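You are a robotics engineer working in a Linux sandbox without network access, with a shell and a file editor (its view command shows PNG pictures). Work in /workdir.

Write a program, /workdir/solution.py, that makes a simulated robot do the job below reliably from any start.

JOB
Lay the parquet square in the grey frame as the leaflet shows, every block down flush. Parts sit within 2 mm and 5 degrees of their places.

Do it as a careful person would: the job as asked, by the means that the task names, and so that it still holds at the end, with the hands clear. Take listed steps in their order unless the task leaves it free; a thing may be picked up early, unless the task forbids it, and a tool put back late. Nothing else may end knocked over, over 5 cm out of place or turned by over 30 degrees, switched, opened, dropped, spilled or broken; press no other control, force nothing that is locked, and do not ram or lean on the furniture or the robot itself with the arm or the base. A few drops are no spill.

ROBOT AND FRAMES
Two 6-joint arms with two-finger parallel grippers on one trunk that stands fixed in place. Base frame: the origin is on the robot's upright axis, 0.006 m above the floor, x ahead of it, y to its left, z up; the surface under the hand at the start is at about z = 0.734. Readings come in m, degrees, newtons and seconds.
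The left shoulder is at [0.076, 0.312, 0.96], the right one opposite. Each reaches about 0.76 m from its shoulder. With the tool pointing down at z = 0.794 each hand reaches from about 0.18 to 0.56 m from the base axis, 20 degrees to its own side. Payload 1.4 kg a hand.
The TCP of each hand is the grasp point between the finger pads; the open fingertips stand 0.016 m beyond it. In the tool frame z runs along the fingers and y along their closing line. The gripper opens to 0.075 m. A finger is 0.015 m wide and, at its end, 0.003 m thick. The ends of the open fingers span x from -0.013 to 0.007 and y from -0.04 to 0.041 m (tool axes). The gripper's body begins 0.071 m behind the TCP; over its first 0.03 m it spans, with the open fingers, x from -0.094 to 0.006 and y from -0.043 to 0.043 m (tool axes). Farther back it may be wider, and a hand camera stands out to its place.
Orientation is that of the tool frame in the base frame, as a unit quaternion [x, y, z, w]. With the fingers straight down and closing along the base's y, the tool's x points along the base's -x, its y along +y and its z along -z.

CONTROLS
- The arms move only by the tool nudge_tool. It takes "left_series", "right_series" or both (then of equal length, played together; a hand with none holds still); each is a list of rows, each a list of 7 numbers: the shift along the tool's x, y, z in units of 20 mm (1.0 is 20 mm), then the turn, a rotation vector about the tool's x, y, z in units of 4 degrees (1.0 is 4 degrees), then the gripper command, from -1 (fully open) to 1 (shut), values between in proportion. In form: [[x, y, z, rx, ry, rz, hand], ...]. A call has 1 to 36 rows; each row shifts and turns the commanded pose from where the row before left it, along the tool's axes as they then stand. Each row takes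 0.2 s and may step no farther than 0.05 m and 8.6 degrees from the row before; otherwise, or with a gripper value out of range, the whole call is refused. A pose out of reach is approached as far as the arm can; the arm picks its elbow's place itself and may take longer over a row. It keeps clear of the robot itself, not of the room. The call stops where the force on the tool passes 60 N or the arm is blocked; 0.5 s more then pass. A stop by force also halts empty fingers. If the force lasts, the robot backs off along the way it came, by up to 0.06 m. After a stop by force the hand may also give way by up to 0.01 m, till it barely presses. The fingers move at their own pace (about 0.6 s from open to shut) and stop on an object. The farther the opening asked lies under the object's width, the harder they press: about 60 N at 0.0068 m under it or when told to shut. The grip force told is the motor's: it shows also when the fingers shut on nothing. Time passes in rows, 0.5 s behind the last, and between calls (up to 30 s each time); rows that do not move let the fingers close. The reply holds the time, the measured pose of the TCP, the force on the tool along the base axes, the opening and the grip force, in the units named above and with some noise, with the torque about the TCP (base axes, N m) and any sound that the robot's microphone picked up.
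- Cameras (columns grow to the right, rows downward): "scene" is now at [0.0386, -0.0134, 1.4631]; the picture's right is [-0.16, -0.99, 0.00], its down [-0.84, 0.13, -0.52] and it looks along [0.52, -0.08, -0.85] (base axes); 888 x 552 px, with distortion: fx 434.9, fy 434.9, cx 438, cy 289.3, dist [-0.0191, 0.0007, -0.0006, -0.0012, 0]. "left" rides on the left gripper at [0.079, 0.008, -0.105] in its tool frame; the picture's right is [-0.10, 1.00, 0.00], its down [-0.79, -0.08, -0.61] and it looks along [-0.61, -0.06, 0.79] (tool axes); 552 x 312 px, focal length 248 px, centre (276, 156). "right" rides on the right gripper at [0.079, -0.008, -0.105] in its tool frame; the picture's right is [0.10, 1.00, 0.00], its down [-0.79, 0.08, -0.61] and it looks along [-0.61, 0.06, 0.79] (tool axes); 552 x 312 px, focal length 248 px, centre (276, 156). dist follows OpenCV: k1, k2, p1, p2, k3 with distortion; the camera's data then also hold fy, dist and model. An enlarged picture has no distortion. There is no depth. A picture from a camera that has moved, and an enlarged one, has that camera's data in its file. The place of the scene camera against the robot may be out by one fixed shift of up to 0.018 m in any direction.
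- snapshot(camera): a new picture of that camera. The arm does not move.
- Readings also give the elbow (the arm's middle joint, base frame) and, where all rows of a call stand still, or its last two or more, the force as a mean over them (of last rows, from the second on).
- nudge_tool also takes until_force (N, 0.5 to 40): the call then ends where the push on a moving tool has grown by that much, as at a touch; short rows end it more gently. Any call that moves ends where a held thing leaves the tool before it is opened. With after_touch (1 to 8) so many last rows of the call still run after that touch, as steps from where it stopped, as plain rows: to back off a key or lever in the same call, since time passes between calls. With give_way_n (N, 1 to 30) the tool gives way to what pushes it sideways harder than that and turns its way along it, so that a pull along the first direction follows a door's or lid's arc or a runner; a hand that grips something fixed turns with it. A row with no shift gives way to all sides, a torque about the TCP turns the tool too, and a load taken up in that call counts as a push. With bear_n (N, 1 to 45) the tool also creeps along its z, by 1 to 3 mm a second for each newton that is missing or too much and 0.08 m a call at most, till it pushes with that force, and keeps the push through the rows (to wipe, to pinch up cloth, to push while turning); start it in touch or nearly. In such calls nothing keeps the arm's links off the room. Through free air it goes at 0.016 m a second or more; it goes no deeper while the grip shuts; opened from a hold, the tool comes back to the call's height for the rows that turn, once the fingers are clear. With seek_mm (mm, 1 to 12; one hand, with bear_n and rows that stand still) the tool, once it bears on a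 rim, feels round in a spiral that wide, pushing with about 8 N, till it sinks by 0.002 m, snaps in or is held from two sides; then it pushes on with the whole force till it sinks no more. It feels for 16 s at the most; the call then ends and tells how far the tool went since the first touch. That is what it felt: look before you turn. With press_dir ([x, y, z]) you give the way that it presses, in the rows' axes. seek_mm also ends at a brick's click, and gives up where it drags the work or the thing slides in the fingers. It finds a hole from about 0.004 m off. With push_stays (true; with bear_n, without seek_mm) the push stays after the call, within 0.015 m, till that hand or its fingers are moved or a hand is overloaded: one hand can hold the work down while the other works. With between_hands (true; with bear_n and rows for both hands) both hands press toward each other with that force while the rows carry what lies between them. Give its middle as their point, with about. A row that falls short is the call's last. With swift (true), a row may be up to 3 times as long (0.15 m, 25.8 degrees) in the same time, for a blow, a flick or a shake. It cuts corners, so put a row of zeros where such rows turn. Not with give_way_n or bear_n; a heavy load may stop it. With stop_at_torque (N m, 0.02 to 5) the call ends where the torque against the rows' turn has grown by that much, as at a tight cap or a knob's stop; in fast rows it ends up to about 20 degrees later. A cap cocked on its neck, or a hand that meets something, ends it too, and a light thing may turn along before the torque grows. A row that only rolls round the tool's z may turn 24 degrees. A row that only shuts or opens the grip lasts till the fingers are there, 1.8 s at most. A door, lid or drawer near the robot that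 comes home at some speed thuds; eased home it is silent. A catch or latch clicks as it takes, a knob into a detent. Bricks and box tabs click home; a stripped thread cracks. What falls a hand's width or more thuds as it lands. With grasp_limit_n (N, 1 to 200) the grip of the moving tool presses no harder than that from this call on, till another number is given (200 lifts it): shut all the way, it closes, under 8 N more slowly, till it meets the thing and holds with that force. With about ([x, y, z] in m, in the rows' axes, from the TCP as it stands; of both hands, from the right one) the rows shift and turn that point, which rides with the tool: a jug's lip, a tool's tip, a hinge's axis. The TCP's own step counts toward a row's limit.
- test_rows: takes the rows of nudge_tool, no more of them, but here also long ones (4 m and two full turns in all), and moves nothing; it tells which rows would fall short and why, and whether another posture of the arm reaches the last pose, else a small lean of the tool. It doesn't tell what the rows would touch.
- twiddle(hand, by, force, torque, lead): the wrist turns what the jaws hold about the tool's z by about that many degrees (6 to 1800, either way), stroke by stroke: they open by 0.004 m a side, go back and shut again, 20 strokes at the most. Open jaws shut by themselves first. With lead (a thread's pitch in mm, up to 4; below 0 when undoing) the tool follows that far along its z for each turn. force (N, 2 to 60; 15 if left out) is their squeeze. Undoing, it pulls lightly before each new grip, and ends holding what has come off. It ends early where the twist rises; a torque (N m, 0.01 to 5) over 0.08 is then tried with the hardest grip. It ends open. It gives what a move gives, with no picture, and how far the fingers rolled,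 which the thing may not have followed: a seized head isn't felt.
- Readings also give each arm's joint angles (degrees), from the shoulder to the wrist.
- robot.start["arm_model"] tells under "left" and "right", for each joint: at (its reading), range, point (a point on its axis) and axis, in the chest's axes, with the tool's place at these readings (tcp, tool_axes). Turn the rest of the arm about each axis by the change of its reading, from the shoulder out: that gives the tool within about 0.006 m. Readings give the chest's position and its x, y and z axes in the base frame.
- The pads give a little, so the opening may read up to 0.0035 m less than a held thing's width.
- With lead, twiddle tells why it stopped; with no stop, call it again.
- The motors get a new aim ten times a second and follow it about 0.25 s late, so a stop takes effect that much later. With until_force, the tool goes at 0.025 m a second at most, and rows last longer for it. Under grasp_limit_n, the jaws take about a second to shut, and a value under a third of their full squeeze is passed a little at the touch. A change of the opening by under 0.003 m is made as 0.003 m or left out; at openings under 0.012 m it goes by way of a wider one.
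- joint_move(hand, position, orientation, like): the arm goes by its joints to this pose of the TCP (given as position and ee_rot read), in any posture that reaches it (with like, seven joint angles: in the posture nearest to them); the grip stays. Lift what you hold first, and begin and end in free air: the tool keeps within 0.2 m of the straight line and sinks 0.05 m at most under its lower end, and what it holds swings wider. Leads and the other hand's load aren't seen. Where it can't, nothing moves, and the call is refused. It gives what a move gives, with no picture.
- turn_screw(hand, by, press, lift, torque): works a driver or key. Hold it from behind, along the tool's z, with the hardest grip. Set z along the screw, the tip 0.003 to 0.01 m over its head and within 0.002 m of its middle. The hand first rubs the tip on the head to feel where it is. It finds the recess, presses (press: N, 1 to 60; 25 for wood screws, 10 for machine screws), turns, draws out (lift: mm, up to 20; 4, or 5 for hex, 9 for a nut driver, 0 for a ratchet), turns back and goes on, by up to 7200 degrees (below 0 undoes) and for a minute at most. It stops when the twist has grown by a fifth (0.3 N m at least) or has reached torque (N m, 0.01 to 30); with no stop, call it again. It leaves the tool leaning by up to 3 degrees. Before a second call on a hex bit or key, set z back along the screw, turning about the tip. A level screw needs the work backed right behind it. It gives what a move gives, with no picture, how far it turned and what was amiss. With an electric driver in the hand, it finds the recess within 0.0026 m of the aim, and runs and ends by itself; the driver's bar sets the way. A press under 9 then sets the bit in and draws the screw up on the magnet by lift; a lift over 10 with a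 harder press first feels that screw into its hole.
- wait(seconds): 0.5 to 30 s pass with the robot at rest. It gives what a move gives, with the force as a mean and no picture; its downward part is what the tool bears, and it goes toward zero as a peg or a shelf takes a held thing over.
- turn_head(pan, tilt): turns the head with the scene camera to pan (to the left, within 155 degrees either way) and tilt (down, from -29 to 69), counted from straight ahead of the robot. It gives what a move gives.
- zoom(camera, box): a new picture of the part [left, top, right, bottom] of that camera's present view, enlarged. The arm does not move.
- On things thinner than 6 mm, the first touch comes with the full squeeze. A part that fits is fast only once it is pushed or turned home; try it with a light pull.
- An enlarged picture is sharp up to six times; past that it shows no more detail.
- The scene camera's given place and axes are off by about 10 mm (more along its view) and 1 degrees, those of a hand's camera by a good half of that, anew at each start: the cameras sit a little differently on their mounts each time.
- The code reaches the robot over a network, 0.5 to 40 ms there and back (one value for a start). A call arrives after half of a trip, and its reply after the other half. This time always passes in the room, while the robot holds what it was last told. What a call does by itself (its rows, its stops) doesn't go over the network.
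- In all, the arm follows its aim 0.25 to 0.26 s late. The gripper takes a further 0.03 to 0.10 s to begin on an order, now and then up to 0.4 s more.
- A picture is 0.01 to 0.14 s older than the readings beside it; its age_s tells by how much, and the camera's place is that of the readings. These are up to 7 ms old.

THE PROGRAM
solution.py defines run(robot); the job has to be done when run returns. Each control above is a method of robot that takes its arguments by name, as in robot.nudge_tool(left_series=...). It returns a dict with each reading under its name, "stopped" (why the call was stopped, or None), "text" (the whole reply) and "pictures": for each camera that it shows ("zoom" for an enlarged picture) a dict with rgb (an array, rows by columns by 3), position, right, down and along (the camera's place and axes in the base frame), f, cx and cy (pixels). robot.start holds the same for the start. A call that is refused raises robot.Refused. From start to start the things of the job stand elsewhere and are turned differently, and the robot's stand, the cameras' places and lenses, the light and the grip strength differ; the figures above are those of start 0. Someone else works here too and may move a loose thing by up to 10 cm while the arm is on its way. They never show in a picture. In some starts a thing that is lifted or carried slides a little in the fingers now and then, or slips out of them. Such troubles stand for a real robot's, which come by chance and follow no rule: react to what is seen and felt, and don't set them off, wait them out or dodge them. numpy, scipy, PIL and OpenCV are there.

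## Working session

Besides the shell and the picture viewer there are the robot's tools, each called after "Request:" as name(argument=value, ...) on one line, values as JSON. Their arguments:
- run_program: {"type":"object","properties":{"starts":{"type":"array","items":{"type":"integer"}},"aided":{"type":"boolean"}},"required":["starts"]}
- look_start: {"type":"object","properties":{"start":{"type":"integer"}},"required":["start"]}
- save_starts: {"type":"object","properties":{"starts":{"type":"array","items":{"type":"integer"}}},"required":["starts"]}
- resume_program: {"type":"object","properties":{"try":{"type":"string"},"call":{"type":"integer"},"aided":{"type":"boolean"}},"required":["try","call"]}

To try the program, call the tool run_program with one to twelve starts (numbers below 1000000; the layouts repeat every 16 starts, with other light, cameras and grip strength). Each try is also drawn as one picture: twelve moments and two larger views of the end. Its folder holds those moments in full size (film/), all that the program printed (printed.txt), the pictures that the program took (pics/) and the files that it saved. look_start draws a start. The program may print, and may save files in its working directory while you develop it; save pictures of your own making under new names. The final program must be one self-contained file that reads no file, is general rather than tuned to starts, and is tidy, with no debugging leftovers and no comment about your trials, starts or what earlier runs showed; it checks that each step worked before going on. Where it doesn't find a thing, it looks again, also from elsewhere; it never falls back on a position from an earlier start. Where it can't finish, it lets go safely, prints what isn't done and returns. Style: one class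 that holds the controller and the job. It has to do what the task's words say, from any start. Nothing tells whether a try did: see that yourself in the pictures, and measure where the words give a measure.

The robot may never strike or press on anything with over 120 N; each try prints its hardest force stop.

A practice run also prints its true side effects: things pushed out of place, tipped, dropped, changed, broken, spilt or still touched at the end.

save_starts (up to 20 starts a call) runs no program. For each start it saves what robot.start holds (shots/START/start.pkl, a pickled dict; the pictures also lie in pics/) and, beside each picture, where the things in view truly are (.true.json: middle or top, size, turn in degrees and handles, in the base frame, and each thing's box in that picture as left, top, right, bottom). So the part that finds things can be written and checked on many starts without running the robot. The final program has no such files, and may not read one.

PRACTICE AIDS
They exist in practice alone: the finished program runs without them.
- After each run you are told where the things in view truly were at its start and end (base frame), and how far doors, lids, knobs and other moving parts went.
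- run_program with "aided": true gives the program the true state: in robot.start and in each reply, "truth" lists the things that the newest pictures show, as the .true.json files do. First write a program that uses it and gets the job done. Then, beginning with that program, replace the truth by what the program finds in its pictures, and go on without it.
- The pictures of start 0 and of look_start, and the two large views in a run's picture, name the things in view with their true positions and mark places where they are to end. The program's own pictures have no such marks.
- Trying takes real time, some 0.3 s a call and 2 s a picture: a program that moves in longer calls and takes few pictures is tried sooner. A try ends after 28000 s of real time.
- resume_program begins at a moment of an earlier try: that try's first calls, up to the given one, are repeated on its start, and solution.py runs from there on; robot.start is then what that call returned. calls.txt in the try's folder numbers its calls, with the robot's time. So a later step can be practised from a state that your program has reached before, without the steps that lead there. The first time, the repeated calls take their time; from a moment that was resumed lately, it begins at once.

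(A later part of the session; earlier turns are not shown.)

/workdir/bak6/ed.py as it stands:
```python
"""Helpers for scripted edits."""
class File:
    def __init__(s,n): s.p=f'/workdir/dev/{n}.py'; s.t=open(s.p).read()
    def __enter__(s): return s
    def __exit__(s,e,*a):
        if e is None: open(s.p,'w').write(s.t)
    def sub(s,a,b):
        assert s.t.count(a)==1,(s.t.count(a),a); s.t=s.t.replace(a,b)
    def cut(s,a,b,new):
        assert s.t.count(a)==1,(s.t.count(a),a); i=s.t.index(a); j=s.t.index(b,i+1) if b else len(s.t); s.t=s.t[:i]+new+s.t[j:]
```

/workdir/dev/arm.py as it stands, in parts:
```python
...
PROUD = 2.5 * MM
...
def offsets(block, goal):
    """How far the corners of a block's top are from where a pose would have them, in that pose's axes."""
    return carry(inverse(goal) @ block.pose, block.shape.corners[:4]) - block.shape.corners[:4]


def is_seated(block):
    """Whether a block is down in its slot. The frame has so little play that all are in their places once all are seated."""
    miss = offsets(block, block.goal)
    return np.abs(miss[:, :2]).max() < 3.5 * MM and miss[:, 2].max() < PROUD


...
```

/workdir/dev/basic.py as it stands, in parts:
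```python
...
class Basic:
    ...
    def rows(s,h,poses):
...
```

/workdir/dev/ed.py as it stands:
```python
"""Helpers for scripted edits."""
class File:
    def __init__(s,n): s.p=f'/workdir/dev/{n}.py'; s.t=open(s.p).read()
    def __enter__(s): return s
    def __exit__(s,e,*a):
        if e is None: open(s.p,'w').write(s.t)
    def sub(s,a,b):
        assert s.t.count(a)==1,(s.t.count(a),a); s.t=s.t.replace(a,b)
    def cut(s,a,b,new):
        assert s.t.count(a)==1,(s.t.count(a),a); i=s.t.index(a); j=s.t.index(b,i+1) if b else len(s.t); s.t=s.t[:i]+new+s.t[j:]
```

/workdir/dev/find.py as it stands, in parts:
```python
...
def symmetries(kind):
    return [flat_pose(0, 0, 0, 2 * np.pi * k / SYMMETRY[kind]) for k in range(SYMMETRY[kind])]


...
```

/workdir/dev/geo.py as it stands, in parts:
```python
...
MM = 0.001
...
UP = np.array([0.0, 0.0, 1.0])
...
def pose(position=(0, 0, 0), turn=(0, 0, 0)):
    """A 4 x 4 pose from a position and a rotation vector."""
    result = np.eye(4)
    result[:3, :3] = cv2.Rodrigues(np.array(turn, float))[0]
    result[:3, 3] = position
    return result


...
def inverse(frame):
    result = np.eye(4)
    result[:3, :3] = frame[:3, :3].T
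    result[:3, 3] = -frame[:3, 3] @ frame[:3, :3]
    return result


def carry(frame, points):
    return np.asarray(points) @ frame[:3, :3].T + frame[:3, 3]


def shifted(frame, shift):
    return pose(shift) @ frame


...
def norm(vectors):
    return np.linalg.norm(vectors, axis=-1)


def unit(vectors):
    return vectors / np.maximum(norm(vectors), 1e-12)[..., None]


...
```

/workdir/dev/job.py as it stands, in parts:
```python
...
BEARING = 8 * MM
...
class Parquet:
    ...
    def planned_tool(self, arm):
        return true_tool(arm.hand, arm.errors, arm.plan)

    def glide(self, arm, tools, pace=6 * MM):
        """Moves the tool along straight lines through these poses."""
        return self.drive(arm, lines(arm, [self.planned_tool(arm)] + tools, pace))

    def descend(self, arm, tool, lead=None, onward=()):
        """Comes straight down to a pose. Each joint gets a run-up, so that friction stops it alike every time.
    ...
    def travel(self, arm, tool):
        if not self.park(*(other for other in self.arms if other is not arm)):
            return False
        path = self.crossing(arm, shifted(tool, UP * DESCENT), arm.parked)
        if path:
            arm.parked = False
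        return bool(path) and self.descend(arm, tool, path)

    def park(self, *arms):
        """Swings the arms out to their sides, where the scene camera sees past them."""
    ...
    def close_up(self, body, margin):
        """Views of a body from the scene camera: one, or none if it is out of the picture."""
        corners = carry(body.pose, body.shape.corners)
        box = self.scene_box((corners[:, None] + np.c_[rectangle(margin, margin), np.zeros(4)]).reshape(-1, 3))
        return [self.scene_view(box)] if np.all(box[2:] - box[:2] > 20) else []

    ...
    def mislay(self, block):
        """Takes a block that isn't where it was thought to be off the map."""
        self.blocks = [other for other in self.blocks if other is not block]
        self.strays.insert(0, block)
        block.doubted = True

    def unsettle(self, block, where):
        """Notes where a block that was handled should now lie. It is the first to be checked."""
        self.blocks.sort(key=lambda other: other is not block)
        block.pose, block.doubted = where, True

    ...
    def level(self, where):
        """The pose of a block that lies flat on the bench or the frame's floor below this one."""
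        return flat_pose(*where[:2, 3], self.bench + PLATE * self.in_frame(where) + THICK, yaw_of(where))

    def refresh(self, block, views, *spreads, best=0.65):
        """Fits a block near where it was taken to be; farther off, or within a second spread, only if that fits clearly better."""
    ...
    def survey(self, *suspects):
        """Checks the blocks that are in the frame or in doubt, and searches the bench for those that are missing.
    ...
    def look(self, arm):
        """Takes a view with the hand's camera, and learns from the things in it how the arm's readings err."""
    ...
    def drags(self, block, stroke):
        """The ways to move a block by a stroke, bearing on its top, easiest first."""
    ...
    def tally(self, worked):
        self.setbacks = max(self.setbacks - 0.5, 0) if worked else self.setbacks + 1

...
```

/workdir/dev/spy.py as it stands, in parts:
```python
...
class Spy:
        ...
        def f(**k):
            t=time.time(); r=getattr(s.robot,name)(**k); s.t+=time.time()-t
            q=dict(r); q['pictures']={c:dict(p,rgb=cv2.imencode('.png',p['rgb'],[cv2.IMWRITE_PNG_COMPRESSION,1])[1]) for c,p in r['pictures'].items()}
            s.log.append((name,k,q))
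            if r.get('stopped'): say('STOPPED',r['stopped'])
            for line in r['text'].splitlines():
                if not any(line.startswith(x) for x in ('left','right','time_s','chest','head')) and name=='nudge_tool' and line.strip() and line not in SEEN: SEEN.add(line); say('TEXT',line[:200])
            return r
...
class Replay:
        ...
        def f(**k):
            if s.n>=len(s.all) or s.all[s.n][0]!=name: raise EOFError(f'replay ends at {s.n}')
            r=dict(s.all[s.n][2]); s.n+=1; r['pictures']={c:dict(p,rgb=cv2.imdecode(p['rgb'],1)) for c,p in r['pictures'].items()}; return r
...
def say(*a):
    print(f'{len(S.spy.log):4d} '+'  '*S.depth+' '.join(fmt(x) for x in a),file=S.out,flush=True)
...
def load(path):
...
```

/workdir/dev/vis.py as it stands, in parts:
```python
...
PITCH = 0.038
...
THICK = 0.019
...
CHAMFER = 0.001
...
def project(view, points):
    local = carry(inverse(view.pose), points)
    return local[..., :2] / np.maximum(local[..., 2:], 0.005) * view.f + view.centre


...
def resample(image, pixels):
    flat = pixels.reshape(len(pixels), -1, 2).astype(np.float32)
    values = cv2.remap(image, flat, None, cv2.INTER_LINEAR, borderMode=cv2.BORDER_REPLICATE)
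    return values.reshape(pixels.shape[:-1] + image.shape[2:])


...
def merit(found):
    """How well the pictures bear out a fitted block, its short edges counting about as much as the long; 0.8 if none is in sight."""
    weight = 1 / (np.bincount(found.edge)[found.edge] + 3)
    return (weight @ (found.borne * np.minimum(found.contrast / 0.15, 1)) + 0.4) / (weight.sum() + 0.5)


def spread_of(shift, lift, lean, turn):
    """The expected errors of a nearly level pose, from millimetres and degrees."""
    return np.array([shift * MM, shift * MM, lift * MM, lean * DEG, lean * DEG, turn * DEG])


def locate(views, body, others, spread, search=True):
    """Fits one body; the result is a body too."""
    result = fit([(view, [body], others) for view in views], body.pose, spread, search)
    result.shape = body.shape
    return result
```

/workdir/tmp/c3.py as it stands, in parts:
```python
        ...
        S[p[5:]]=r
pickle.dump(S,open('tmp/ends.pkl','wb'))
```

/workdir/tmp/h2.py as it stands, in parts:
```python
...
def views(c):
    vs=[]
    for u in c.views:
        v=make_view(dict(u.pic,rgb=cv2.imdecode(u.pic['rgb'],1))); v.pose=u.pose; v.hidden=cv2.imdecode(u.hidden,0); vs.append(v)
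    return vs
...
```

```bash
cd /workdir && cat > tmp/sol_c3.py <<'E'
import sys,pickle; sys.path.insert(0,'/workdir/dev')
import spy,job
from job import *
def body(j):
    d=pickle.load(open('/workdir/tmp/state38.pkl','rb')); del d['reading']; vars(j).update(d)
    j.frame.shape=job.FRAME
    for b in j.blocks: b.shape=job.SHAPES[b.kind]
    c=[b for b in j.blocks if b.kind=='cherry'][0]; V=[]
    off=lambda:offsets(c,c.goal).mean(0)[:2]; f=lambda x:'(%.1f %.1f)'%tuple(x/MM)
    def measure():
        j.park(*j.arms); v=j.close_up(c,0.04); V.extend(v); c.pose=j.level(c.pose); j.refresh(c,v,spread_of(1,.1,.05,1.5)); return off()
    m=measure(); rng=np.random.default_rng(1)
    for k in range(14):
        aim=np.zeros(2) if norm(m)>1.1*MM else rng.choice([-1,1],2)*1.6*MM
        plan=j.drags(c,c.goal[:3,:2]@(aim-m))[0]; arm=plan.arm; arm.gap=FULL_GAP
        j.travel(arm,shifted(plan.start,UP*.022)); j.look(arm); arm.gap=0
        j.descend(arm,shifted(plan.start,UP*MM),onward=[-UP*(MM+plan.lead+5*MM)]); L=[]
        for i in range(12):
            v=j.look(arm); j.refresh(c,[v],spread_of(1,.1,.05,1.5)); L.append(off()); now=m+L[-1]-L[0]
            if (aim-now)@unit(aim-m)<.6*MM: break
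            j.glide(arm,[shifted(j.planned_tool(arm),c.goal[:3,:2]@unit(aim-now)*1.2*MM)])
        j.glide(arm,[shifted(j.planned_tool(arm),UP*.03)],.03)
        n=measure(); print('aim',f(aim),'from',f(m),'to',f(n),'|',''.join(f(x) for x in L)); m=n
    for v in V: v.maps={}; v.image=v.image.astype(np.uint8)
    pickle.dump((V,j.frame.pose,[(b.kind,b.pose,b.goal) for b in j.blocks]),open('views.pkl','wb'))
def run(robot): spy.run(robot,body)
E
cp tmp/sol_c3.py solution.py
```

```text
(no output)
```

Request:
resume_program(try="028_start38", call=434)

```text
start 38: the program ran to its end; ended at 1579 s after 439 calls; force stops 0; side effects: none; picture: runs/032_start38/film.png
truly, at the start (base frame, m): oak border middle [0.346, -0.351, 0.743], turned 7.0 degrees; oak border middle [0.386, -0.446, 0.743], turned -5.0 degrees; oak border middle [0.37, -0.509, 0.743], turned -8.0 degrees; oak border middle [0.374, -0.597, 0.743], turned -4.0 degrees; walnut strip middle [0.57, 0.087, 0.743], turned -9.0 degrees; walnut strip middle [0.422, 0.022, 0.743], turned -11.0 degrees; walnut strip middle [0.319, 0.183, 0.743], turned 18.0 degrees; walnut strip middle [0.607, 0.278, 0.743], turned 115.0 degrees; maple block middle [0.287, -0.016, 0.743], turned -127.0 degrees; maple block middle [0.452, 0.298, 0.743], turned 47.0 degrees; maple block middle [0.355, 0.283, 0.743], turned -103.0 degrees; maple block middle [0.341, 0.099, 0.743], turned -9.0 degrees; cherry square middle [0.564, 0.028, 0.743], turned -176.0 degrees; blue tray middle [0.474, 0.54, 0.746], turned -100.0 degrees; stripped gear middle [0.352, 0.624, 0.738], turned -66.0 degrees; leaflet middle [0.69, -0.291, 0.866], turned -94.0 degrees
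truly, at the end (base frame, m): oak border middle [0.335, -0.169, 0.755], turned -96.0 degrees; oak border middle [0.441, -0.084, 0.755], turned 174.0 degrees; oak border middle [0.42, -0.274, 0.755], turned -6.0 degrees; oak border middle [0.525, -0.19, 0.755], turned 84.0 degrees; walnut strip middle [0.427, -0.111, 0.755], turned -6.0 degrees; walnut strip middle [0.433, -0.247, 0.755], turned -6.0 degrees; walnut strip middle [0.498, -0.177, 0.755], turned 84.0 degrees; walnut strip middle [0.362, -0.181, 0.755], turned 84.0 degrees; maple block middle [0.467, -0.203, 0.755], turned -96.0 degrees; maple block middle [0.393, -0.155, 0.755], turned -96.0 degrees; maple block middle [0.454, -0.143, 0.755], turned 174.0 degrees; maple block middle [0.406, -0.216, 0.755], turned -6.0 degrees; cherry square middle [0.429, -0.178, 0.755], turned 174.0 degrees; stripped gear middle [0.352, 0.624, 0.738], turned -66.0 degrees
aim (0.0 0.0) from (-0.1 -1.4) to (1.4 0.4) | (-0.1 -1.4)(-0.1 -1.4)(-0.1 -1.4)(-0.1 -1.4)(-0.1 -1.4)(-0.1 -1.4)(-0.1 -1.4)(-0.1 -1.4)(-0.1 -1.4)(-0.1 -1.4)(-0.1 -1.4)(-0.1 -1.4)
aim (0.0 0.0) from (1.4 0.4) to (-0.1 0.7) | (1.4 0.4)(1.4 0.4)(1.4 0.4)(1.4 0.4)(1.4 0.4)(1.4 0.4)(1.4 0.4)(1.4 0.4)(1.4 0.4)(1.4 0.4)(1.4 0.4)(1.4 0.4)
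aim (-1.6 1.6) from (-0.1 0.7) to (-0.5 0.8) | (-0.1 0.7)(-0.1 0.7)(-0.1 0.7)(-0.1 0.7)(-0.1 0.7)(-0.1 0.7)(-0.1 0.7)(-0.1 0.7)(-0.1 0.7)(-0.1 0.7)(-0.1 0.7)(-0.1 0.7)
aim (1.6 1.6) from (-0.5 0.8) to (1.3 1.0) | (-0.5 0.8)(-0.5 0.8)(-0.5 0.8)(-0.5 0.8)(-0.5 0.8)(-0.5 0.8)(-0.5 0.8)(-0.5 0.8)(-0.5 0.8)(-0.5 0.8)(-0.7 0.6)(-1.0 0.7)
aim (0.0 0.0) from (1.3 1.0) to (-0.3 -0.4) | (1.5 1.1)(1.6 1.0)(1.6 1.0)(1.7 1.0)(1.7 1.0)(1.7 1.0)(1.8 0.8)(1.8 0.7)(1.7 0.5)(1.7 0.5)(1.7 0.5)(1.7 0.3)
aim (-1.6 -1.6) from (-0.3 -0.4) to (-0.6 -0.9) | (-0.3 -0.4)(-0.3 -0.4)(-0.3 -0.4)(-0.3 -0.4)(-0.3 -0.4)(-0.3 -0.4)(-0.3 -0.4)(-0.3 -0.4)(-0.3 -0.4)(-0.3 -0.4)(-0.3 -0.4)(-0.3 -0.4)
aim (1.6 1.6) from (-0.6 -0.9) to (1.4 1.0) | (-0.6 -0.9)(-0.6 -0.9)(-0.6 -0.9)(-0.6 -0.9)(-0.6 -0.7)(-0.5 -0.5)(-0.5 -0.5)(-0.5 -0.5)(-0.5 -0.5)(-0.9 -0.5)(-0.9 -0.5)(-0.9 -0.5)
aim (0.0 0.0) from (1.4 1.0) to (-0.2 0.3) | (1.7 0.9)(1.7 0.9)(1.8 0.7)(1.8 0.6)(1.8 0.5)(1.9 0.3)(1.8 0.2)(1.8 0.1)(1.7 0.0)(1.7 0.0)(1.7 0.0)(1.7 0.0)
aim (-1.6 -1.6) from (-0.2 0.3) to (-0.6 -1.5) | (-0.1 0.3)(-0.1 0.3)(-0.0 0.2)(0.0 0.2)(-0.0 0.1)(-0.0 -0.1)(0.0 -0.2)(-0.1 -0.5)(-0.0 -0.9)(-0.0 -1.1)(0.0 -1.2)(-0.1 -1.3)
aim (0.0 0.0) from (-0.6 -1.5) to (1.4 0.4) | (-0.6 -1.5)(-0.6 -1.5)(-0.6 -1.5)(-0.6 -1.5)(-0.6 -1.5)(-0.6 -1.5)(-0.6 -1.5)(-0.6 -1.5)(-0.6 -1.5)(-0.6 -1.5)(-0.6 -1.5)(-0.6 -1.5)
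aim (0.0 0.0) from (1.4 0.4) to (-0.3 0.6) | (1.7 0.3)(1.9 0.2)(2.2 0.2)(2.1 0.1)(2.1 0.1)(2.1 0.0)(2.1 -0.0)(1.6 -0.2)(1.4 -0.2)(1.0 -0.3)(0.8 -0.2)
aim (1.6 -1.6) from (-0.3 0.6) to (1.3 -1.3) | (-0.3 0.6)(-0.3 0.6)(-0.3 0.6)(-0.3 0.6)(-0.3 0.6)(-0.3 0.6)(-0.3 0.6)(-0.3 0.6)(-0.3 0.6)(-0.3 0.6)(-0.3 0.6)(-0.3 0.6)
aim (0.0 0.0) from (1.3 -1.3) to (-0.3 0.5) | (1.3 -1.3)(1.3 -1.3)(1.3 -1.3)(1.3 -1.3)(1.3 -1.3)(1.3 -1.3)(1.3 -1.3)(1.3 -1.3)(1.3 -1.3)(1.3 -1.3)(1.3 -1.3)(1.3 -1.3)
aim (-1.6 1.6) from (-0.3 0.5) to (-0.6 0.7) | (-0.3 0.5)(-0.3 0.5)(-0.3 0.5)(-0.3 0.5)(-0.3 0.5)(-0.3 0.5)(-0.3 0.5)(-0.3 0.5)(-0.3 0.5)(-0.3 0.5)(-0.3 0.5)(-0.3 0.5)
```

```bash
cd /workdir && cat > tmp/c5.py <<'E'
import sys,pickle; sys.path.insert(0,'dev')
from job import *
V,F,B=pickle.load(open('runs/032_start38/views.pkl','rb')); ims=[]
c=F@pose(UP*THICK); g=(np.arange(480)-239.5)*0.1*MM
pts=carry(c,np.stack(np.meshgrid(-g,-g,[0],indexing='ij'),-1)[:,:,0])
for k,v in enumerate(V):
    im=resample(v.image,project(v,pts)).astype(float); red=(im[...,0]-im[...,1])/(im[...,0]+30)*(im[...,0]>90)
    cols=np.flatnonzero(red[180:300].mean(0)>.2); rows=np.flatnonzero(red[:,180:300].mean(1)>.2)
    print(k,'far edge %.1f  y %.2f width %.1f'%((239.5-rows[0])/10-18.85,(239.5-(cols[0]+cols[-1])/2)/10,len(cols)/10))
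    if k in (4,9,12,14): ims.append(im.astype(np.uint8))
cv2.imwrite('tmp/z.png',np.vstack([np.hstack(ims[:2]),np.hstack(ims[2:4])])[...,::-1])
E
python3 tmp/c5.py
```

```text
0 far edge -0.7  y -1.45 width 37.7
1 far edge 1.2  y 1.25 width 37.7
2 far edge -2.0  y 1.15 width 37.9
3 far edge -1.9  y 1.35 width 37.7
4 far edge 1.2  y 1.40 width 37.6
5 far edge -1.1  y -0.20 width 37.6
6 far edge -1.9  y -1.50 width 37.8
7 far edge 1.2  y 1.40 width 37.6
8 far edge -1.9  y 0.50 width 37.6
9 far edge -1.9  y -1.45 width 37.7
10 far edge 1.2  y 1.40 width 37.6
11 far edge -2.0  y 1.40 width 37.6
12 far edge 1.3  y -1.50 width 37.8
13 far edge -0.9  y 1.40 width 37.6
14 far edge -1.9  y 1.35 width 37.7
```

View /workdir/tmp/z.png

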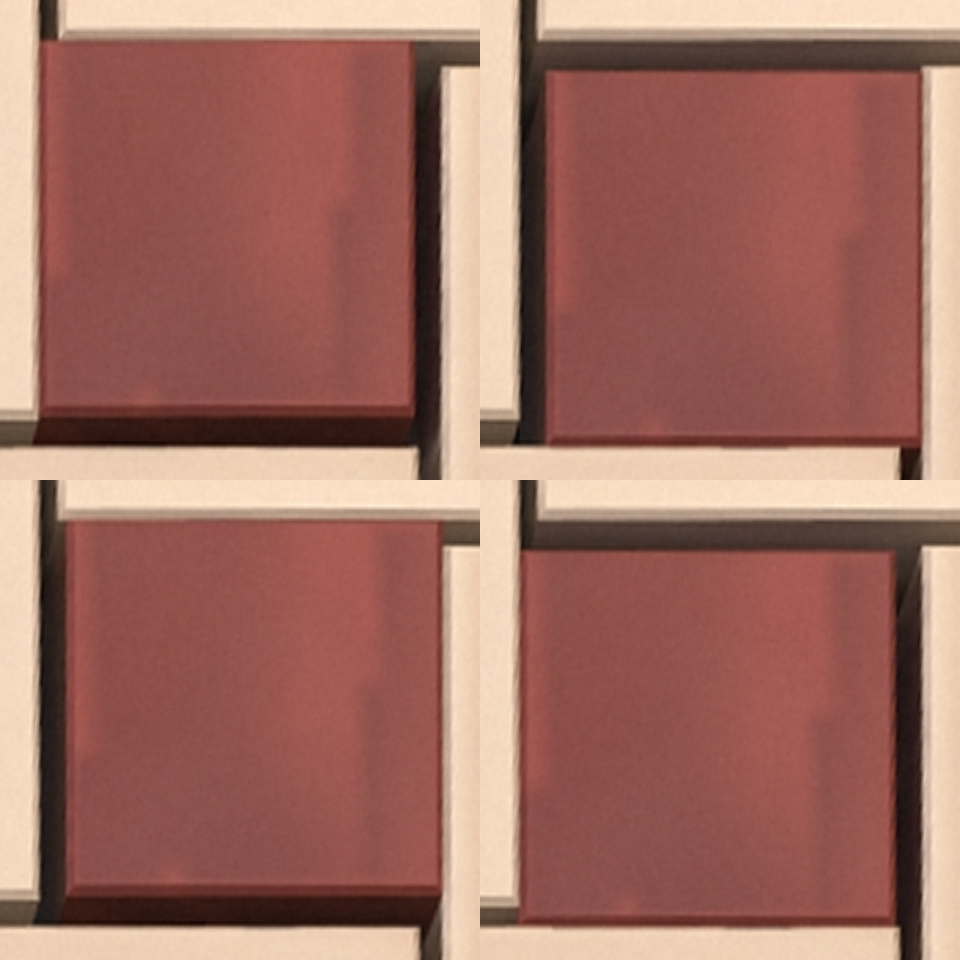

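```bash
cd /workdir; cat > tmp/c6.py <<'E'
import sys,pickle; sys.path.insert(0,'dev')
import spy
from job import *
def reddened(view):
    red = np.maximum(view.image[..., :1] - 1.3 * view.image[..., 1:2], 0).astype(np.float32)
    return Record(**dict(vars(view), image=np.repeat(red, 3, axis=2), maps={}))
V,F,B=pickle.load(open('runs/032_start38/views.pkl','rb'))
c=Record(shape=SHAPES['cherry'],pose=F@pose(UP*THICK)); O=[Record(shape=SHAPES[k],pose=g) for k,p,g in B if k!='cherry']
f=lambda r,c=c:'(%.2f %.2f) %.2f'%(*(inverse(c.pose)@r.pose)[:2,3]/MM,merit(r))
for k,v in enumerate(V):
    print(k,[f(locate([reddened(v)],c,o,spread_of(1.5,.05,.05,1.5),s)) for o in (O,[]) for s in (True,)])
S=pickle.load(open('tmp/ends.pkl','rb'))
for n,r in S.items():
    c2=Record(shape=SHAPES['cherry'],pose=r.frame.pose@pose(UP*THICK)); o=[b for b in r.blocks if b.kind!='cherry']
    print(n,[f(locate([reddened(v)],c2,o,spread_of(1.5,.05,.05,1.5)),c2) for v in r.views])
D,Fs,get=spy.load('runs/032_start38'); R=[x for x in Fs if x.what=='refresh']; ims=[]; line=''
for x in R[:66]:
    v=get(x.n,'refresh').views[0]; line+=f(locate([reddened(v)],c,O,spread_of(1.5,.05,.05,1.5)))[:-5]
    if v.f>1000: print(line); line=''
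    elif len(ims)<24: ims.append(v.image*(1-.3*v.hidden[...,None]))
cv2.imwrite('tmp/z.png',np.hstack([ims[0],ims[14]])[...,::-1].astype(np.uint8))
E
python3 tmp/c6.py
```

```text
0 ['(0.13 -1.48) 0.96', '(0.33 -1.54) 0.63']
1 ['(1.59 0.91) 0.97', '(1.64 0.93) 0.60']
2 ['(-1.17 0.81) 0.97', '(-1.22 0.80) 0.53']
3 ['(-1.15 1.00) 0.97', '(-1.20 1.03) 0.53']
4 ['(1.63 1.06) 0.97', '(1.71 1.09) 0.60']
5 ['(-0.69 -0.41) 0.97', '(-0.99 -0.48) 0.51']
6 ['(-1.17 -1.55) 0.98', '(-1.21 -1.58) 0.68']
7 ['(1.61 1.06) 0.97', '(1.69 1.09) 0.60']
8 ['(-1.17 0.24) 0.97', '(-1.21 0.25) 0.57']
9 ['(-1.17 -1.52) 0.98', '(-1.21 -1.56) 0.69']
10 ['(1.63 1.06) 0.97', '(1.70 1.10) 0.61']
11 ['(-1.17 1.06) 0.97', '(-1.22 1.09) 0.53']
12 ['(1.67 -1.50) 0.97', '(1.74 -1.56) 0.69']
13 ['(-0.26 1.06) 0.97', '(-0.24 1.09) 0.56']
14 ['(-1.15 1.00) 0.97', '(-1.20 1.03) 0.53']
028_start21 ['(-0.28 -0.50) 0.97', '(-0.07 -0.09) 0.93', '(0.46 0.00) 0.37']
028_start23 ['(-0.42 -0.66) 0.97', '(-0.32 -0.08) 0.93', '(-0.55 -0.06) 0.94']
028_start29 ['(0.61 -0.65) 0.97', '(0.58 -0.11) 0.93', '(-0.08 0.04) 0.93']
028_start30 ['(0.74 0.61) 0.96', '(0.72 0.24) 0.93', '(0.54 0.34) 0.94']
028_start32 ['(0.80 1.19) 0.96', '(0.52 0.48) 0.93', '(0.29 0.53) 0.91']
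028_start33 ['(-0.09 -1.00) 0.97', '(-0.09 -0.29) 0.91']
028_start34 ['(-0.62 -1.12) 0.83', '(0.07 -0.30) 0.77', '(-0.19 -0.57) 0.93']
028_start35 ['(-0.05 -0.58) 0.95', '(0.02 -0.41) 0.93', '(-0.27 -0.03) 0.96']
028_start36 ['(-0.44 -0.93) 0.97', '(0.15 -0.28) 0.93', '(0.17 -0.28) 0.93']
028_start37 ['(0.01 0.95) 0.96', '(0.11 0.34) 0.93', '(0.05 0.27) 0.93']
028_start38 ['(-0.04 -1.21) 0.97', '(0.14 -0.28) 0.93']
028_start39 ['(-0.28 -0.03) 0.96', '(0.36 0.02) 0.93', '(0.81 -0.04) 0.94']
023_start16 ['(0.48 -0.14) 0.98', '(0.50 0.03) 0.93', '(0.26 -0.07) 0.91']
023_start17 ['(-0.09 -0.41) 0.97', '(-0.20 -0.01) 0.91']
023_start18 ['(0.10 -0.95) 0.93', '(0.23 0.32) 0.93', '(0.10 -0.24) 0.93']
023_start22 ['(0.04 0.54) 0.96', '(0.02 -0.00) 0.18']
023_start24 ['(0.96 -1.23) 0.95', '(0.88 -0.09) 0.93', '(-0.05 -0.01) 0.94']
023_start25 ['(0.26 -1.01) 0.96', '(0.30 -0.08) 0.94', '(-0.13 -0.06) 0.93']
023_start26 ['(1.26 0.61) 0.97', '(0.40 -0.03) 0.93', '(0.07 -0.17) 0.93']
023_start27 ['(0.03 0.11) 0.97', '(-0.18 -0.19) 0.93']
023_start28 ['(-0.79 0.61) 0.97', '(-0.34 0.15) 0.94', '(-0.50 0.05) 0.93']
023_start31 ['(1.06 -0.45) 0.97', '(0.27 -0.14) 0.93', '(-0.25 -0.09) 0.93']
(0.13 -1.48)
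(0.00 0.00)(0.00 0.00)(0.00 0.00)(0.00 0.00)(0.00 0.00)(0.00 0.00)(0.00 0.00)(0.00 0.00)(0.00 0.00)(0.00 0.00)(0.00 0.00)(0.00 0.00)(1.59 0.91)
(0.00 0.00)(0.00 0.00)(0.00 0.00)(0.00 0.00)(0.00 0.00)(0.00 0.00)(0.00 0.00)(0.00 0.00)(0.00 0.00)(0.00 0.00)(0.00 0.00)(0.00 0.00)(-1.17 0.81)
(0.00 0.00)(0.00 0.00)(0.00 0.00)(0.00 0.00)(0.00 0.00)(0.00 0.00)(0.00 0.00)(0.00 0.00)(0.00 0.00)(0.00 0.00)(0.00 0.00)(0.00 0.00)(-1.15 1.00)
(0.00 0.00)(0.00 0.00)(0.00 0.00)(0.00 0.00)(0.00 0.00)(0.00 0.00)(0.00 0.00)(0.00 0.00)(0.00 0.00)(0.00 0.00)(0.00 0.00)(0.00 0.00)(1.63 1.06)
(0.00 0.00)(0.00 0.00)(0.00 0.00)(0.00 0.00)(0.00 0.00)(0.00 0.00)(0.00 0.00)(0.00 0.00)(0.00 0.00)(0.00 0.00)(0.00 0.00)(0.00 0.00)(-0.69 -0.41)
```

View /workdir/tmp/z.png

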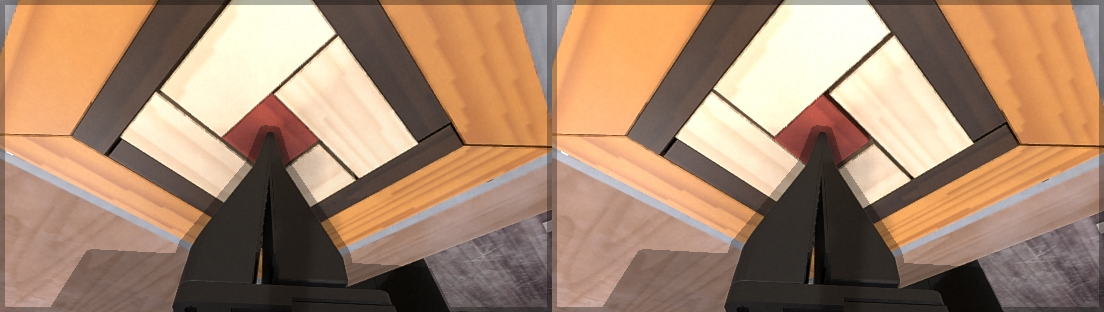

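```bash
cd /workdir && sed -n 71,74p dev/vis.py; cat > tmp/c7.py <<'E'
import sys,pickle; sys.path.insert(0,'dev')
import spy
from job import *
def cherry_offset(view, goal):
    steps = np.linspace(-3, 3, 61) * MM
    strip = np.stack(np.meshgrid(PITCH / 2 - 0.4 * MM + steps, np.linspace(-0.015, 0.015, 31), -CHAMFER / 2, indexing="ij"), axis=-1)[:, :, 0]
    ends, weights = [], []
    for turn in symmetries("cherry"):
        colours = resample(view.image.astype(np.float32), project(view, carry(goal @ turn, strip)))
        fall = -ndimage.gaussian_filter1d(np.maximum(colours @ (1, -1.35, 0), 0).mean(axis=1), 2.5, order=1)
        ends.append(turn[:2, 0] * steps[fall.argmax()] * fall.max())
        weights.append(turn[:2, 0] ** 2 * fall.max())
    return np.sum(ends, axis=0) / (np.sum(weights, axis=0) + 1e-6)
f=lambda x:'(%.1f %.1f)'%tuple(x/MM)
V,F,B=pickle.load(open('runs/032_start38/views.pkl','rb')); G=F@pose(UP*THICK)
S=pickle.load(open('tmp/ends.pkl','rb'))
for n,r in S.items(): print(n,*[f(cherry_offset(v,r.frame.pose@pose(UP*THICK))) for v in r.views])
D,Fs,get=spy.load('runs/032_start38'); R=[x for x in Fs if x.what=='refresh']; line=''
for x in R:
    v=get(x.n,'refresh').views[0]; line+=(' => ' if v.f>1000 else '')+f(cherry_offset(v,G))
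    if v.f>1000: print(line); line=''
E
python3 tmp/c7.py
```

```text
def box(xs, ys, zs):
    return np.array(list(itertools.product(xs, ys, zs))) * MM


028_start21 (-0.7 -0.5) (-0.3 0.2) (0.8 -0.0)
028_start23 (-0.9 -1.0) (-0.3 0.5) (-0.2 -0.9)
028_start29 (0.6 -1.4) (1.1 0.1) (1.1 -1.0)
028_start30 (0.7 0.8) (1.4 1.0) (1.1 0.0)
028_start32 (0.6 1.3) (0.6 1.3) (0.9 0.7)
028_start33 (-0.5 -1.1) (0.0 -1.0)
028_start34 (-1.1 -1.7) (-0.2 -1.8) (-0.7 -1.6)
028_start35 (-0.4 -0.0) (-0.4 -0.4) (-0.0 -0.9)
028_start36 (0.4 -0.4) (0.3 -0.0) (0.5 -1.1)
028_start37 (-0.3 1.2) (-0.2 1.4) (0.1 0.3)
028_start38 (-0.4 -1.3) (-0.1 -1.2)
028_start39 (0.4 0.7) (1.1 0.5) (1.4 -0.7)
023_start16 (0.4 0.5) (0.5 0.4) (0.7 -0.9)
023_start17 (-0.6 -0.2) (0.3 -0.4)
023_start18 (-0.2 -1.4) (0.6 1.1) (-0.2 -0.8)
023_start22 (-0.3 0.8) (0.0 0.0)
023_start24 (0.5 -1.6) (1.6 0.2) (0.5 -1.3)
023_start25 (0.1 -1.7) (0.5 0.3) (0.6 -0.7)
023_start26 (0.5 0.8) (1.4 0.4) (0.9 -1.2)
023_start27 (0.3 0.1) (1.0 -0.8)
023_start28 (-1.2 0.9) (-0.7 1.2) (-0.7 0.0)
023_start31 (0.2 -0.9) (0.1 0.0) (0.5 -1.4)
 => (-0.6 -1.6)
(0.7 -1.6)(0.8 -1.6)(1.6 -1.3)(1.3 -1.1)(1.7 -0.6)(1.7 -0.5)(1.7 -0.3)(1.7 -0.1)(1.6 0.6)(1.7 0.6)(1.6 0.6)(1.6 0.6) => (0.5 1.1)
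(1.7 -0.1)(1.5 -0.1)(1.4 0.5)(1.4 0.5)(1.4 0.4)(1.5 0.6)(1.4 0.4)(1.4 -0.1)(1.4 -0.2)(1.0 0.1)(-1.0 -0.3)(-1.0 -0.1) => (-1.5 0.9)
(-1.1 0.8)(-1.2 0.9)(-1.1 0.8)(-1.1 1.0)(-1.1 1.0)(-1.2 1.0)(-1.3 0.9)(-1.2 1.0)(-1.2 1.0)(-1.2 1.0)(-1.2 1.0)(-1.2 1.1) => (-1.5 1.1)
(-1.2 1.0)(-1.2 0.9)(-1.2 0.9)(-1.1 1.1)(-1.2 1.0)(-1.2 0.9)(-1.1 1.0)(-1.2 1.0)(-1.1 1.0)(-1.2 0.9)(-1.0 1.2)(1.4 1.0) => (0.5 1.2)
(1.4 1.0)(1.4 0.8)(1.4 0.8)(1.3 0.8)(1.3 0.9)(1.4 0.9)(1.4 1.0)(1.3 0.9)(1.3 0.9)(1.4 0.6)(0.4 0.4)(0.3 0.3) => (-1.0 -0.3)
(-0.7 -1.0)(-0.7 -1.2)(-0.7 -1.2)(-0.7 -1.2)(-0.7 -1.2)(-0.9 -1.4)(-1.1 -1.9)(-1.1 -1.9)(-1.2 -1.9)(-1.1 -1.8)(-1.1 -2.0)(-1.1 -1.8) => (-1.5 -1.6)
(-1.2 0.0)(-1.1 0.1)(0.8 0.2)(1.4 0.4)(1.5 0.8)(1.6 0.9)(1.6 1.1)(1.6 1.1)(1.5 1.0)(1.5 1.0)(1.6 1.0)(1.5 1.0) => (0.5 1.2)
(1.5 1.0)(1.4 0.8)(1.5 0.9)(1.4 0.9)(1.4 1.0)(1.4 1.0)(1.3 1.0)(1.2 0.9)(1.2 0.8)(-0.4 0.6)(-1.3 0.6)(-1.4 0.6) => (-1.5 0.3)
(-1.5 0.2)(-1.5 0.2)(-1.4 0.0)(-1.4 -0.2)(-1.5 -0.2)(-1.4 -0.6)(-1.5 -0.8)(-1.5 -1.6)(-1.4 -1.7)(-1.2 -1.7)(-1.2 -1.7)(-1.5 -1.9) => (-1.5 -1.6)
(-0.4 -1.6)(1.1 -1.3)(1.6 -1.4)(1.6 -0.5)(1.7 -0.5)(1.7 -0.6)(1.6 0.2)(1.6 0.4)(1.6 0.4)(1.7 0.6)(1.7 0.6)(1.7 0.7) => (0.5 1.2)
(1.6 0.9)(1.6 0.9)(1.5 0.9)(1.4 1.0)(1.5 0.9)(1.4 0.9)(1.2 0.8)(1.0 1.0)(0.9 0.9)(-0.8 0.9)(-1.1 1.1) => (-1.5 1.2)
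(-0.7 -0.0)(-0.8 -0.0)(0.5 -0.7)(1.4 -0.7)(1.5 -1.2)(1.5 -1.3)(1.7 -1.4)(1.8 -1.5)(1.7 -1.6)(1.7 -1.6)(1.7 -1.6)(1.9 -1.7) => (0.5 -1.6)
(1.8 -1.6)(1.8 -1.8)(1.6 -1.7)(1.6 -1.6)(1.4 -1.9)(1.3 -0.5)(1.4 -0.5)(1.1 0.6)(1.1 0.6)(1.2 0.7)(1.2 0.7)(1.2 0.6) => (-0.9 1.2)
(-1.2 1.1)(-1.3 1.0)(-1.3 1.0)(-1.3 1.1)(-1.3 1.1)(-1.2 1.1)(-1.3 1.2)(-1.3 1.2)(-1.3 1.1)(-1.5 1.0)(-1.4 1.2)(-1.5 1.2) => (-1.5 1.1)
```

```bash
cd /workdir/dev && python3 - <<'E'
from ed import File
with File('find') as f:
    f.sub('''def hull(points):''','''def cherry_miss(view, goal):
    """How the cherry square lies shifted from its goal, by where its red ends on the two sides that face away from the camera."""
    steps = np.linspace(-3, 3, 61) * MM
    miss = np.zeros(3)
    for out, along in itertools.permutations(goal[:3, :2].T):
        out = out * np.copysign(1, out @ (goal - view.pose)[:3, 3])
        edge = goal[:3, 3] + out * (PITCH - JOINT) / 2 - UP * CHAMFER + np.linspace(-along, along, 31) * 0.015
        redness = resample(view.image, project(view, edge + steps[:, None, None] * out)) @ (1, -1.35, 0)
        miss += out * steps[ndimage.gaussian_filter1d(np.maximum(redness, 0).mean(axis=1), 2.5, order=1).argmin()]
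    return miss


def hull(points):''')
with File('job') as f:
    f.cut('    def poke(self, plan):','    # The job.','''    def reach_for(self, plan):
        """Brings the shut fingertips to where a push or a drag starts, if the block is still there."""
        arm, block = plan.arm, plan.block
        arm.gap = FULL_GAP
        if not (self.travel(arm, shifted(plan.start, UP * 0.022)) and self.look(arm).placed):
            return False
        if block.doubted:
            self.mislay(block)
            return False
        arm.gap, block.doubted = 0, True
        return self.descend(arm, shifted(plan.start, UP * MM), onward=[-UP * MM])

    def poke(self, plan):
        """Bears on a block and moves it. The joints are soft, so the hand aims past where the block is to end."""
        if not self.reach_for(plan):
            return False
        self.unsettle(plan.block, self.level(shifted(plan.block.pose, plan.stroke)))
        bearing = plan.way * (plan.lead + BEARING)
        end = bearing + plan.stroke + BEARING * np.cross(plan.way, np.cross(unit(plan.stroke), plan.way))
        return self.glide(plan.arm, [shifted(plan.start, shift) for shift in (bearing, end, end, plan.stroke)], 5 * MM)

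    def centre(self, plan):
        """Bears on the cherry square and draws it toward its goal in small steps, looking after each."""
        arm = plan.arm
        step = -UP * (plan.lead + 5 * MM)
        if not self.reach_for(plan):
            return False
        for _ in range(25):
            if not self.glide(arm, [shifted(self.planned_tool(arm), step)]):
                return False
            miss = cherry_miss(self.look(arm), plan.block.goal)
            if -miss @ unit(plan.stroke) < MM:
                break
            step = -unit(miss) * 0.7 * MM
        return self.glide(arm, [shifted(self.planned_tool(arm), UP * 0.03)], 0.03)

''')
E
cd ..; cat > tmp/sol_c4.py <<'E'
import sys,pickle; sys.path.insert(0,'/workdir/dev')
import spy,job
from job import *
def body(j):
    d=pickle.load(open('/workdir/tmp/state%s.pkl'%STATE,'rb')); del d['reading']; vars(j).update(d)
    j.frame.shape=job.FRAME
    for b in j.blocks: b.shape=job.SHAPES[b.kind]
    c=[b for b in j.blocks if b.kind=='cherry'][0]; L=[]
    f=lambda x:'(%.1f %.1f)'%tuple(x@c.goal[:3,:2]/MM)
    cm=job.cherry_miss
    def measure():
        j.survey(); return cm(j.close_up(c,0.04)[0],c.goal)
    m=measure(); rng=np.random.default_rng(1); k=0
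    for _ in range(18):
        if norm(m)>1.6*MM: aim=np.zeros(3)
        else: k+=1; aim=c.goal[:3,:2]@[(1,1),(-1,1),(1,-1),(-1,-1)][k%4]*3*MM
        def spied(v,g): L.append(cm(v,g)); return L[-1]-aim
        job.cherry_miss=spied; L.clear()
        plan=j.drags(c,aim-m)[0]; ok=j.centre(plan)
        n=measure(); print('out' if aim.any() else 'IN ',ok,plan.arm.hand[0],f(m),'to',f(n),'|',len(L),'' if aim.any() else ''.join(f(x) for x in L[:1]+L[-3:])); m=n
    j.park(*j.arms)
def run(robot): spy.run(robot,body)
E
(echo "STATE=38"; cat tmp/sol_c4.py) > solution.py; python3 - <<'E'
import sys,pickle; sys.path.insert(0,'dev')
from job import *
S=pickle.load(open('tmp/ends.pkl','rb'))
for n,r in S.items(): print(n,*['(%.1f %.1f)'%tuple(cherry_miss(v,r.frame.pose@pose(UP*THICK))@r.frame.pose[:3,:2]/MM) for v in r.views])
E
```

```text
028_start21 (0.1 -0.7) (1.1 -1.1) (2.0 -3.0)
028_start23 (-0.0 -0.8) (-0.4 0.2) (0.3 0.8)
028_start29 (1.4 -2.0) (0.4 -1.0) (0.1 0.4)
028_start30 (1.8 0.4) (0.6 0.2) (1.7 1.1)
028_start32 (1.3 1.2) (1.7 0.2) (0.3 1.6)
028_start33 (0.3 -1.3) (-0.4 -0.1)
028_start34 (-0.4 -2.0) (-1.2 -2.6) (0.3 -2.3)
028_start35 (0.3 -0.8) (0.3 -1.5) (-0.7 1.3)
028_start36 (1.6 -1.0) (1.4 -0.6) (0.1 -1.3)
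028_start37 (0.2 0.7) (0.2 1.2) (-0.5 0.0)
028_start38 (0.4 -1.4) (-0.9 -0.1)
028_start39 (1.6 -0.5) (-0.4 -1.0) (1.6 0.8)
023_start16 (1.2 -0.2) (1.5 -0.7) (-0.0 1.0)
023_start17 (0.4 -0.9) (-0.1 0.6)
023_start18 (0.5 -1.9) (-0.1 -0.1) (0.9 0.4)
023_start22 (0.3 0.3) (3.0 -3.0)
023_start24 (1.3 -1.3) (1.4 -1.0) (1.6 0.4)
023_start25 (0.9 -2.2) (-0.1 -0.9) (0.9 0.6)
023_start26 (1.7 0.1) (0.0 -1.0) (1.7 -0.8)
023_start27 (1.4 -0.3) (-0.7 0.0)
023_start28 (-0.8 0.5) (-0.5 0.8) (-1.0 -2.2)
023_start31 (1.1 -0.9) (0.8 -0.3) (-0.9 1.0)
```

Request:
resume_program(try="028_start38", call=434)

```text
start 38: the program ran to its end; ended at 1823 s after 789 calls; force stops 0; side effects: none; picture: runs/033_start38/film.png
truly, at the start (base frame, m): oak border middle [0.346, -0.351, 0.743], turned 7.0 degrees; oak border middle [0.386, -0.446, 0.743], turned -5.0 degrees; oak border middle [0.37, -0.509, 0.743], turned -8.0 degrees; oak border middle [0.374, -0.597, 0.743], turned -4.0 degrees; walnut strip middle [0.57, 0.087, 0.743], turned -9.0 degrees; walnut strip middle [0.422, 0.022, 0.743], turned -11.0 degrees; walnut strip middle [0.319, 0.183, 0.743], turned 18.0 degrees; walnut strip middle [0.607, 0.278, 0.743], turned 115.0 degrees; maple block middle [0.287, -0.016, 0.743], turned -127.0 degrees; maple block middle [0.452, 0.298, 0.743], turned 47.0 degrees; maple block middle [0.355, 0.283, 0.743], turned -103.0 degrees; maple block middle [0.341, 0.099, 0.743], turned -9.0 degrees; cherry square middle [0.564, 0.028, 0.743], turned -176.0 degrees; blue tray middle [0.474, 0.54, 0.746], turned -100.0 degrees; stripped gear middle [0.352, 0.624, 0.738], turned -66.0 degrees; leaflet middle [0.69, -0.291, 0.866], turned -94.0 degrees
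truly, at the end (base frame, m): oak border middle [0.335, -0.169, 0.755], turned -96.0 degrees; oak border middle [0.441, -0.084, 0.755], turned 174.0 degrees; oak border middle [0.42, -0.274, 0.755], turned -6.0 degrees; oak border middle [0.525, -0.19, 0.755], turned 84.0 degrees; walnut strip middle [0.427, -0.111, 0.755], turned -6.0 degrees; walnut strip middle [0.433, -0.247, 0.755], turned -6.0 degrees; walnut strip middle [0.498, -0.177, 0.755], turned 84.0 degrees; walnut strip middle [0.362, -0.181, 0.755], turned 84.0 degrees; maple block middle [0.467, -0.203, 0.755], turned -96.0 degrees; maple block middle [0.393, -0.155, 0.755], turned -96.0 degrees; maple block middle [0.454, -0.143, 0.755], turned 174.0 degrees; maple block middle [0.406, -0.216, 0.755], turned -6.0 degrees; cherry square middle [0.429, -0.178, 0.755], turned 174.0 degrees; stripped gear middle [0.352, 0.624, 0.738], turned -66.0 degrees
out True r (0.3 -1.5) to (-1.2 1.0) | 25 
out True r (-1.2 1.0) to (1.6 -1.5) | 25 
IN  True r (1.6 -1.5) to (1.5 1.1) | 10 (1.6 -1.2)(1.5 -1.0)(1.4 -0.8)(1.7 0.5)
IN  True r (1.5 1.1) to (0.8 -0.3) | 16 (1.3 1.2)(1.0 1.1)(1.1 1.1)(0.4 0.8)
out True r (0.8 -0.3) to (-1.2 -1.5) | 25 
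IN  True r (-1.2 -1.5) to (0.3 -1.3) | 5 (-1.6 -1.3)(-1.5 -1.3)(-1.5 -1.3)(1.2 -1.2)
out True r (0.3 -1.3) to (1.7 1.0) | 25 
IN  True r (1.7 1.0) to (0.9 0.2) | 15 (1.3 1.2)(1.3 1.1)(1.4 1.1)(0.5 1.0)
out True r (0.9 0.2) to (-1.2 1.1) | 25 
IN  True r (-1.2 1.1) to (0.3 0.9) | 7 (-1.6 0.4)(-1.5 0.4)(-1.6 0.4)(1.1 0.2)
out True r (0.3 0.9) to (1.6 -1.5) | 25 
IN  True r (1.6 -1.5) to (1.6 -0.3) | 10 (1.5 -1.6)(1.2 -1.0)(1.1 -0.3)(1.1 0.8)
IN  True r (1.6 -0.3) to (1.7 0.0) | 2 (1.2 0.8)(1.2 0.8)(1.2 1.0)
IN  True r (1.7 0.0) to (1.5 -0.3) | 10 (1.3 1.0)(1.4 0.9)(1.0 0.7)(0.9 0.7)
out True r (1.5 -0.3) to (-0.2 -1.5) | 25 
out True r (-0.2 -1.5) to (1.6 1.1) | 25 
IN  True r (1.6 1.1) to (0.6 -1.2) | 17 (1.5 1.1)(1.0 1.0)(1.1 1.0)(0.4 -0.6)
out True r (0.6 -1.2) to (-0.9 1.0) | 25
```

```bash
cd /workdir/dev && python3 - <<'E'
from ed import File
with File('find') as f:
    f.sub("out * (PITCH - JOINT) / 2 - UP","out * PITCH / 2 - UP")
with File('arm') as f:
    f.sub('''"""Whether a block is down in its slot. The frame has so little play that all are in their places once all are seated."""''',
          '''"""Whether a block is down in its slot. Once all are, the frame leaves each at most 1.5 mm of play either way."""''')
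with File('job') as f:
    f.sub('''    def best_shove(self, block):''','''    def centrings(self, block):
        """The ways to draw the cherry square out of a corner of its hole, if it lies in one: that is 2 mm from its place."""
        self.park(*self.arms)
        for view in self.close_up(block, 0.04):
            miss = cherry_miss(view, block.goal)
            if np.abs(miss @ block.goal[:3, :2]).min() > 0.8 * MM:
                return self.drags(block, -miss)
        return []

    def best_shove(self, block):''')
    f.sub('''        plans = []
        if miss[:, 2].max() < PROUD and''','''        plans, move = [], self.poke
        if miss[:, 2].max() < PROUD and''')
    f.sub('''        if plans and block.mends <''','''        elif block.kind == "cherry" and is_seated(block):
            plans, move = self.centrings(block), self.centre
        if plans and block.mends <''')
    f.sub("self.tally(self.poke(plans[0]))","self.tally(move(plans[0]))")
with File('spy') as f:
    f.sub("release poke relay","release poke centre relay")
    f.sub("    d0=P.drive\n","""    cm=job.cherry_miss
    def cherry_miss(v,g):
        r=cm(v,g)
        if v.f>1000: say('cherry',r@g[:3,:2]/MM)
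        return r
    job.cherry_miss=cherry_miss
    d0=P.drive
""")
with File('brief') as f:
    f.sub("if w in('final','real'): s=h","if w in('final','real','cherry'): s=h")
E
cd ..; cat > tmp/sol_c5.py <<'E'
import sys,pickle; sys.path.insert(0,'/workdir/dev')
import spy,job
from job import *
def body(j):
    d=pickle.load(open('/workdir/tmp/state38.pkl','rb')); del d['reading']; vars(j).update(d)
    j.frame.shape=job.FRAME
    for b in j.blocks: b.shape=job.SHAPES[b.kind]
    for b in list(j.blocks):
        j.mislay(b); j.survey()
    c=[b for b in j.blocks if b.kind=='cherry'][0]
    j.poke(j.drags(c,np.array([6,6,0])*MM)[0]); c.pose=c.goal
    j.prepare=lambda:True; j.run()
def run(robot): spy.run(robot,body)
E
cp tmp/sol_c5.py solution.py
```

```text
(no output)
```

Request:
resume_program(try="028_start38", call=434)

```text
start 38: the program ran to its end; ended at 1593 s after 159 calls; force stops 0; side effects: none; picture: runs/034_start38/film.png
truly, at the start (base frame, m): oak border middle [0.346, -0.351, 0.743], turned 7.0 degrees; oak border middle [0.386, -0.446, 0.743], turned -5.0 degrees; oak border middle [0.37, -0.509, 0.743], turned -8.0 degrees; oak border middle [0.374, -0.597, 0.743], turned -4.0 degrees; walnut strip middle [0.57, 0.087, 0.743], turned -9.0 degrees; walnut strip middle [0.422, 0.022, 0.743], turned -11.0 degrees; walnut strip middle [0.319, 0.183, 0.743], turned 18.0 degrees; walnut strip middle [0.607, 0.278, 0.743], turned 115.0 degrees; maple block middle [0.287, -0.016, 0.743], turned -127.0 degrees; maple block middle [0.452, 0.298, 0.743], turned 47.0 degrees; maple block middle [0.355, 0.283, 0.743], turned -103.0 degrees; maple block middle [0.341, 0.099, 0.743], turned -9.0 degrees; cherry square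 middle [0.564, 0.028, 0.743], turned -176.0 degrees; blue tray middle [0.474, 0.54, 0.746], turned -100.0 degrees; stripped gear middle [0.352, 0.624, 0.738], turned -66.0 degrees; leaflet middle [0.69, -0.291, 0.866], turned -94.0 degrees
truly, at the end (base frame, m): oak border middle [0.335, -0.169, 0.755], turned -96.0 degrees; oak border middle [0.441, -0.084, 0.755], turned 174.0 degrees; oak border middle [0.42, -0.274, 0.755], turned -6.0 degrees; oak border middle [0.525, -0.189, 0.755], turned 84.0 degrees; walnut strip middle [0.427, -0.111, 0.755], turned -6.0 degrees; walnut strip middle [0.433, -0.247, 0.755], turned -6.0 degrees; walnut strip middle [0.498, -0.177, 0.755], turned 84.0 degrees; walnut strip middle [0.362, -0.181, 0.755], turned 84.0 degrees; maple block middle [0.467, -0.203, 0.755], turned -96.0 degrees; maple block middle [0.393, -0.155, 0.755], turned -96.0 degrees; maple block middle [0.454, -0.143, 0.755], turned 174.0 degrees; maple block middle [0.406, -0.216, 0.755], turned -6.0 degrees; cherry square middle [0.43, -0.178, 0.755], turned 174.0 degrees; stripped gear middle [0.352, 0.624, 0.738], turned -66.0 degrees
The parquet square is laid.
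```

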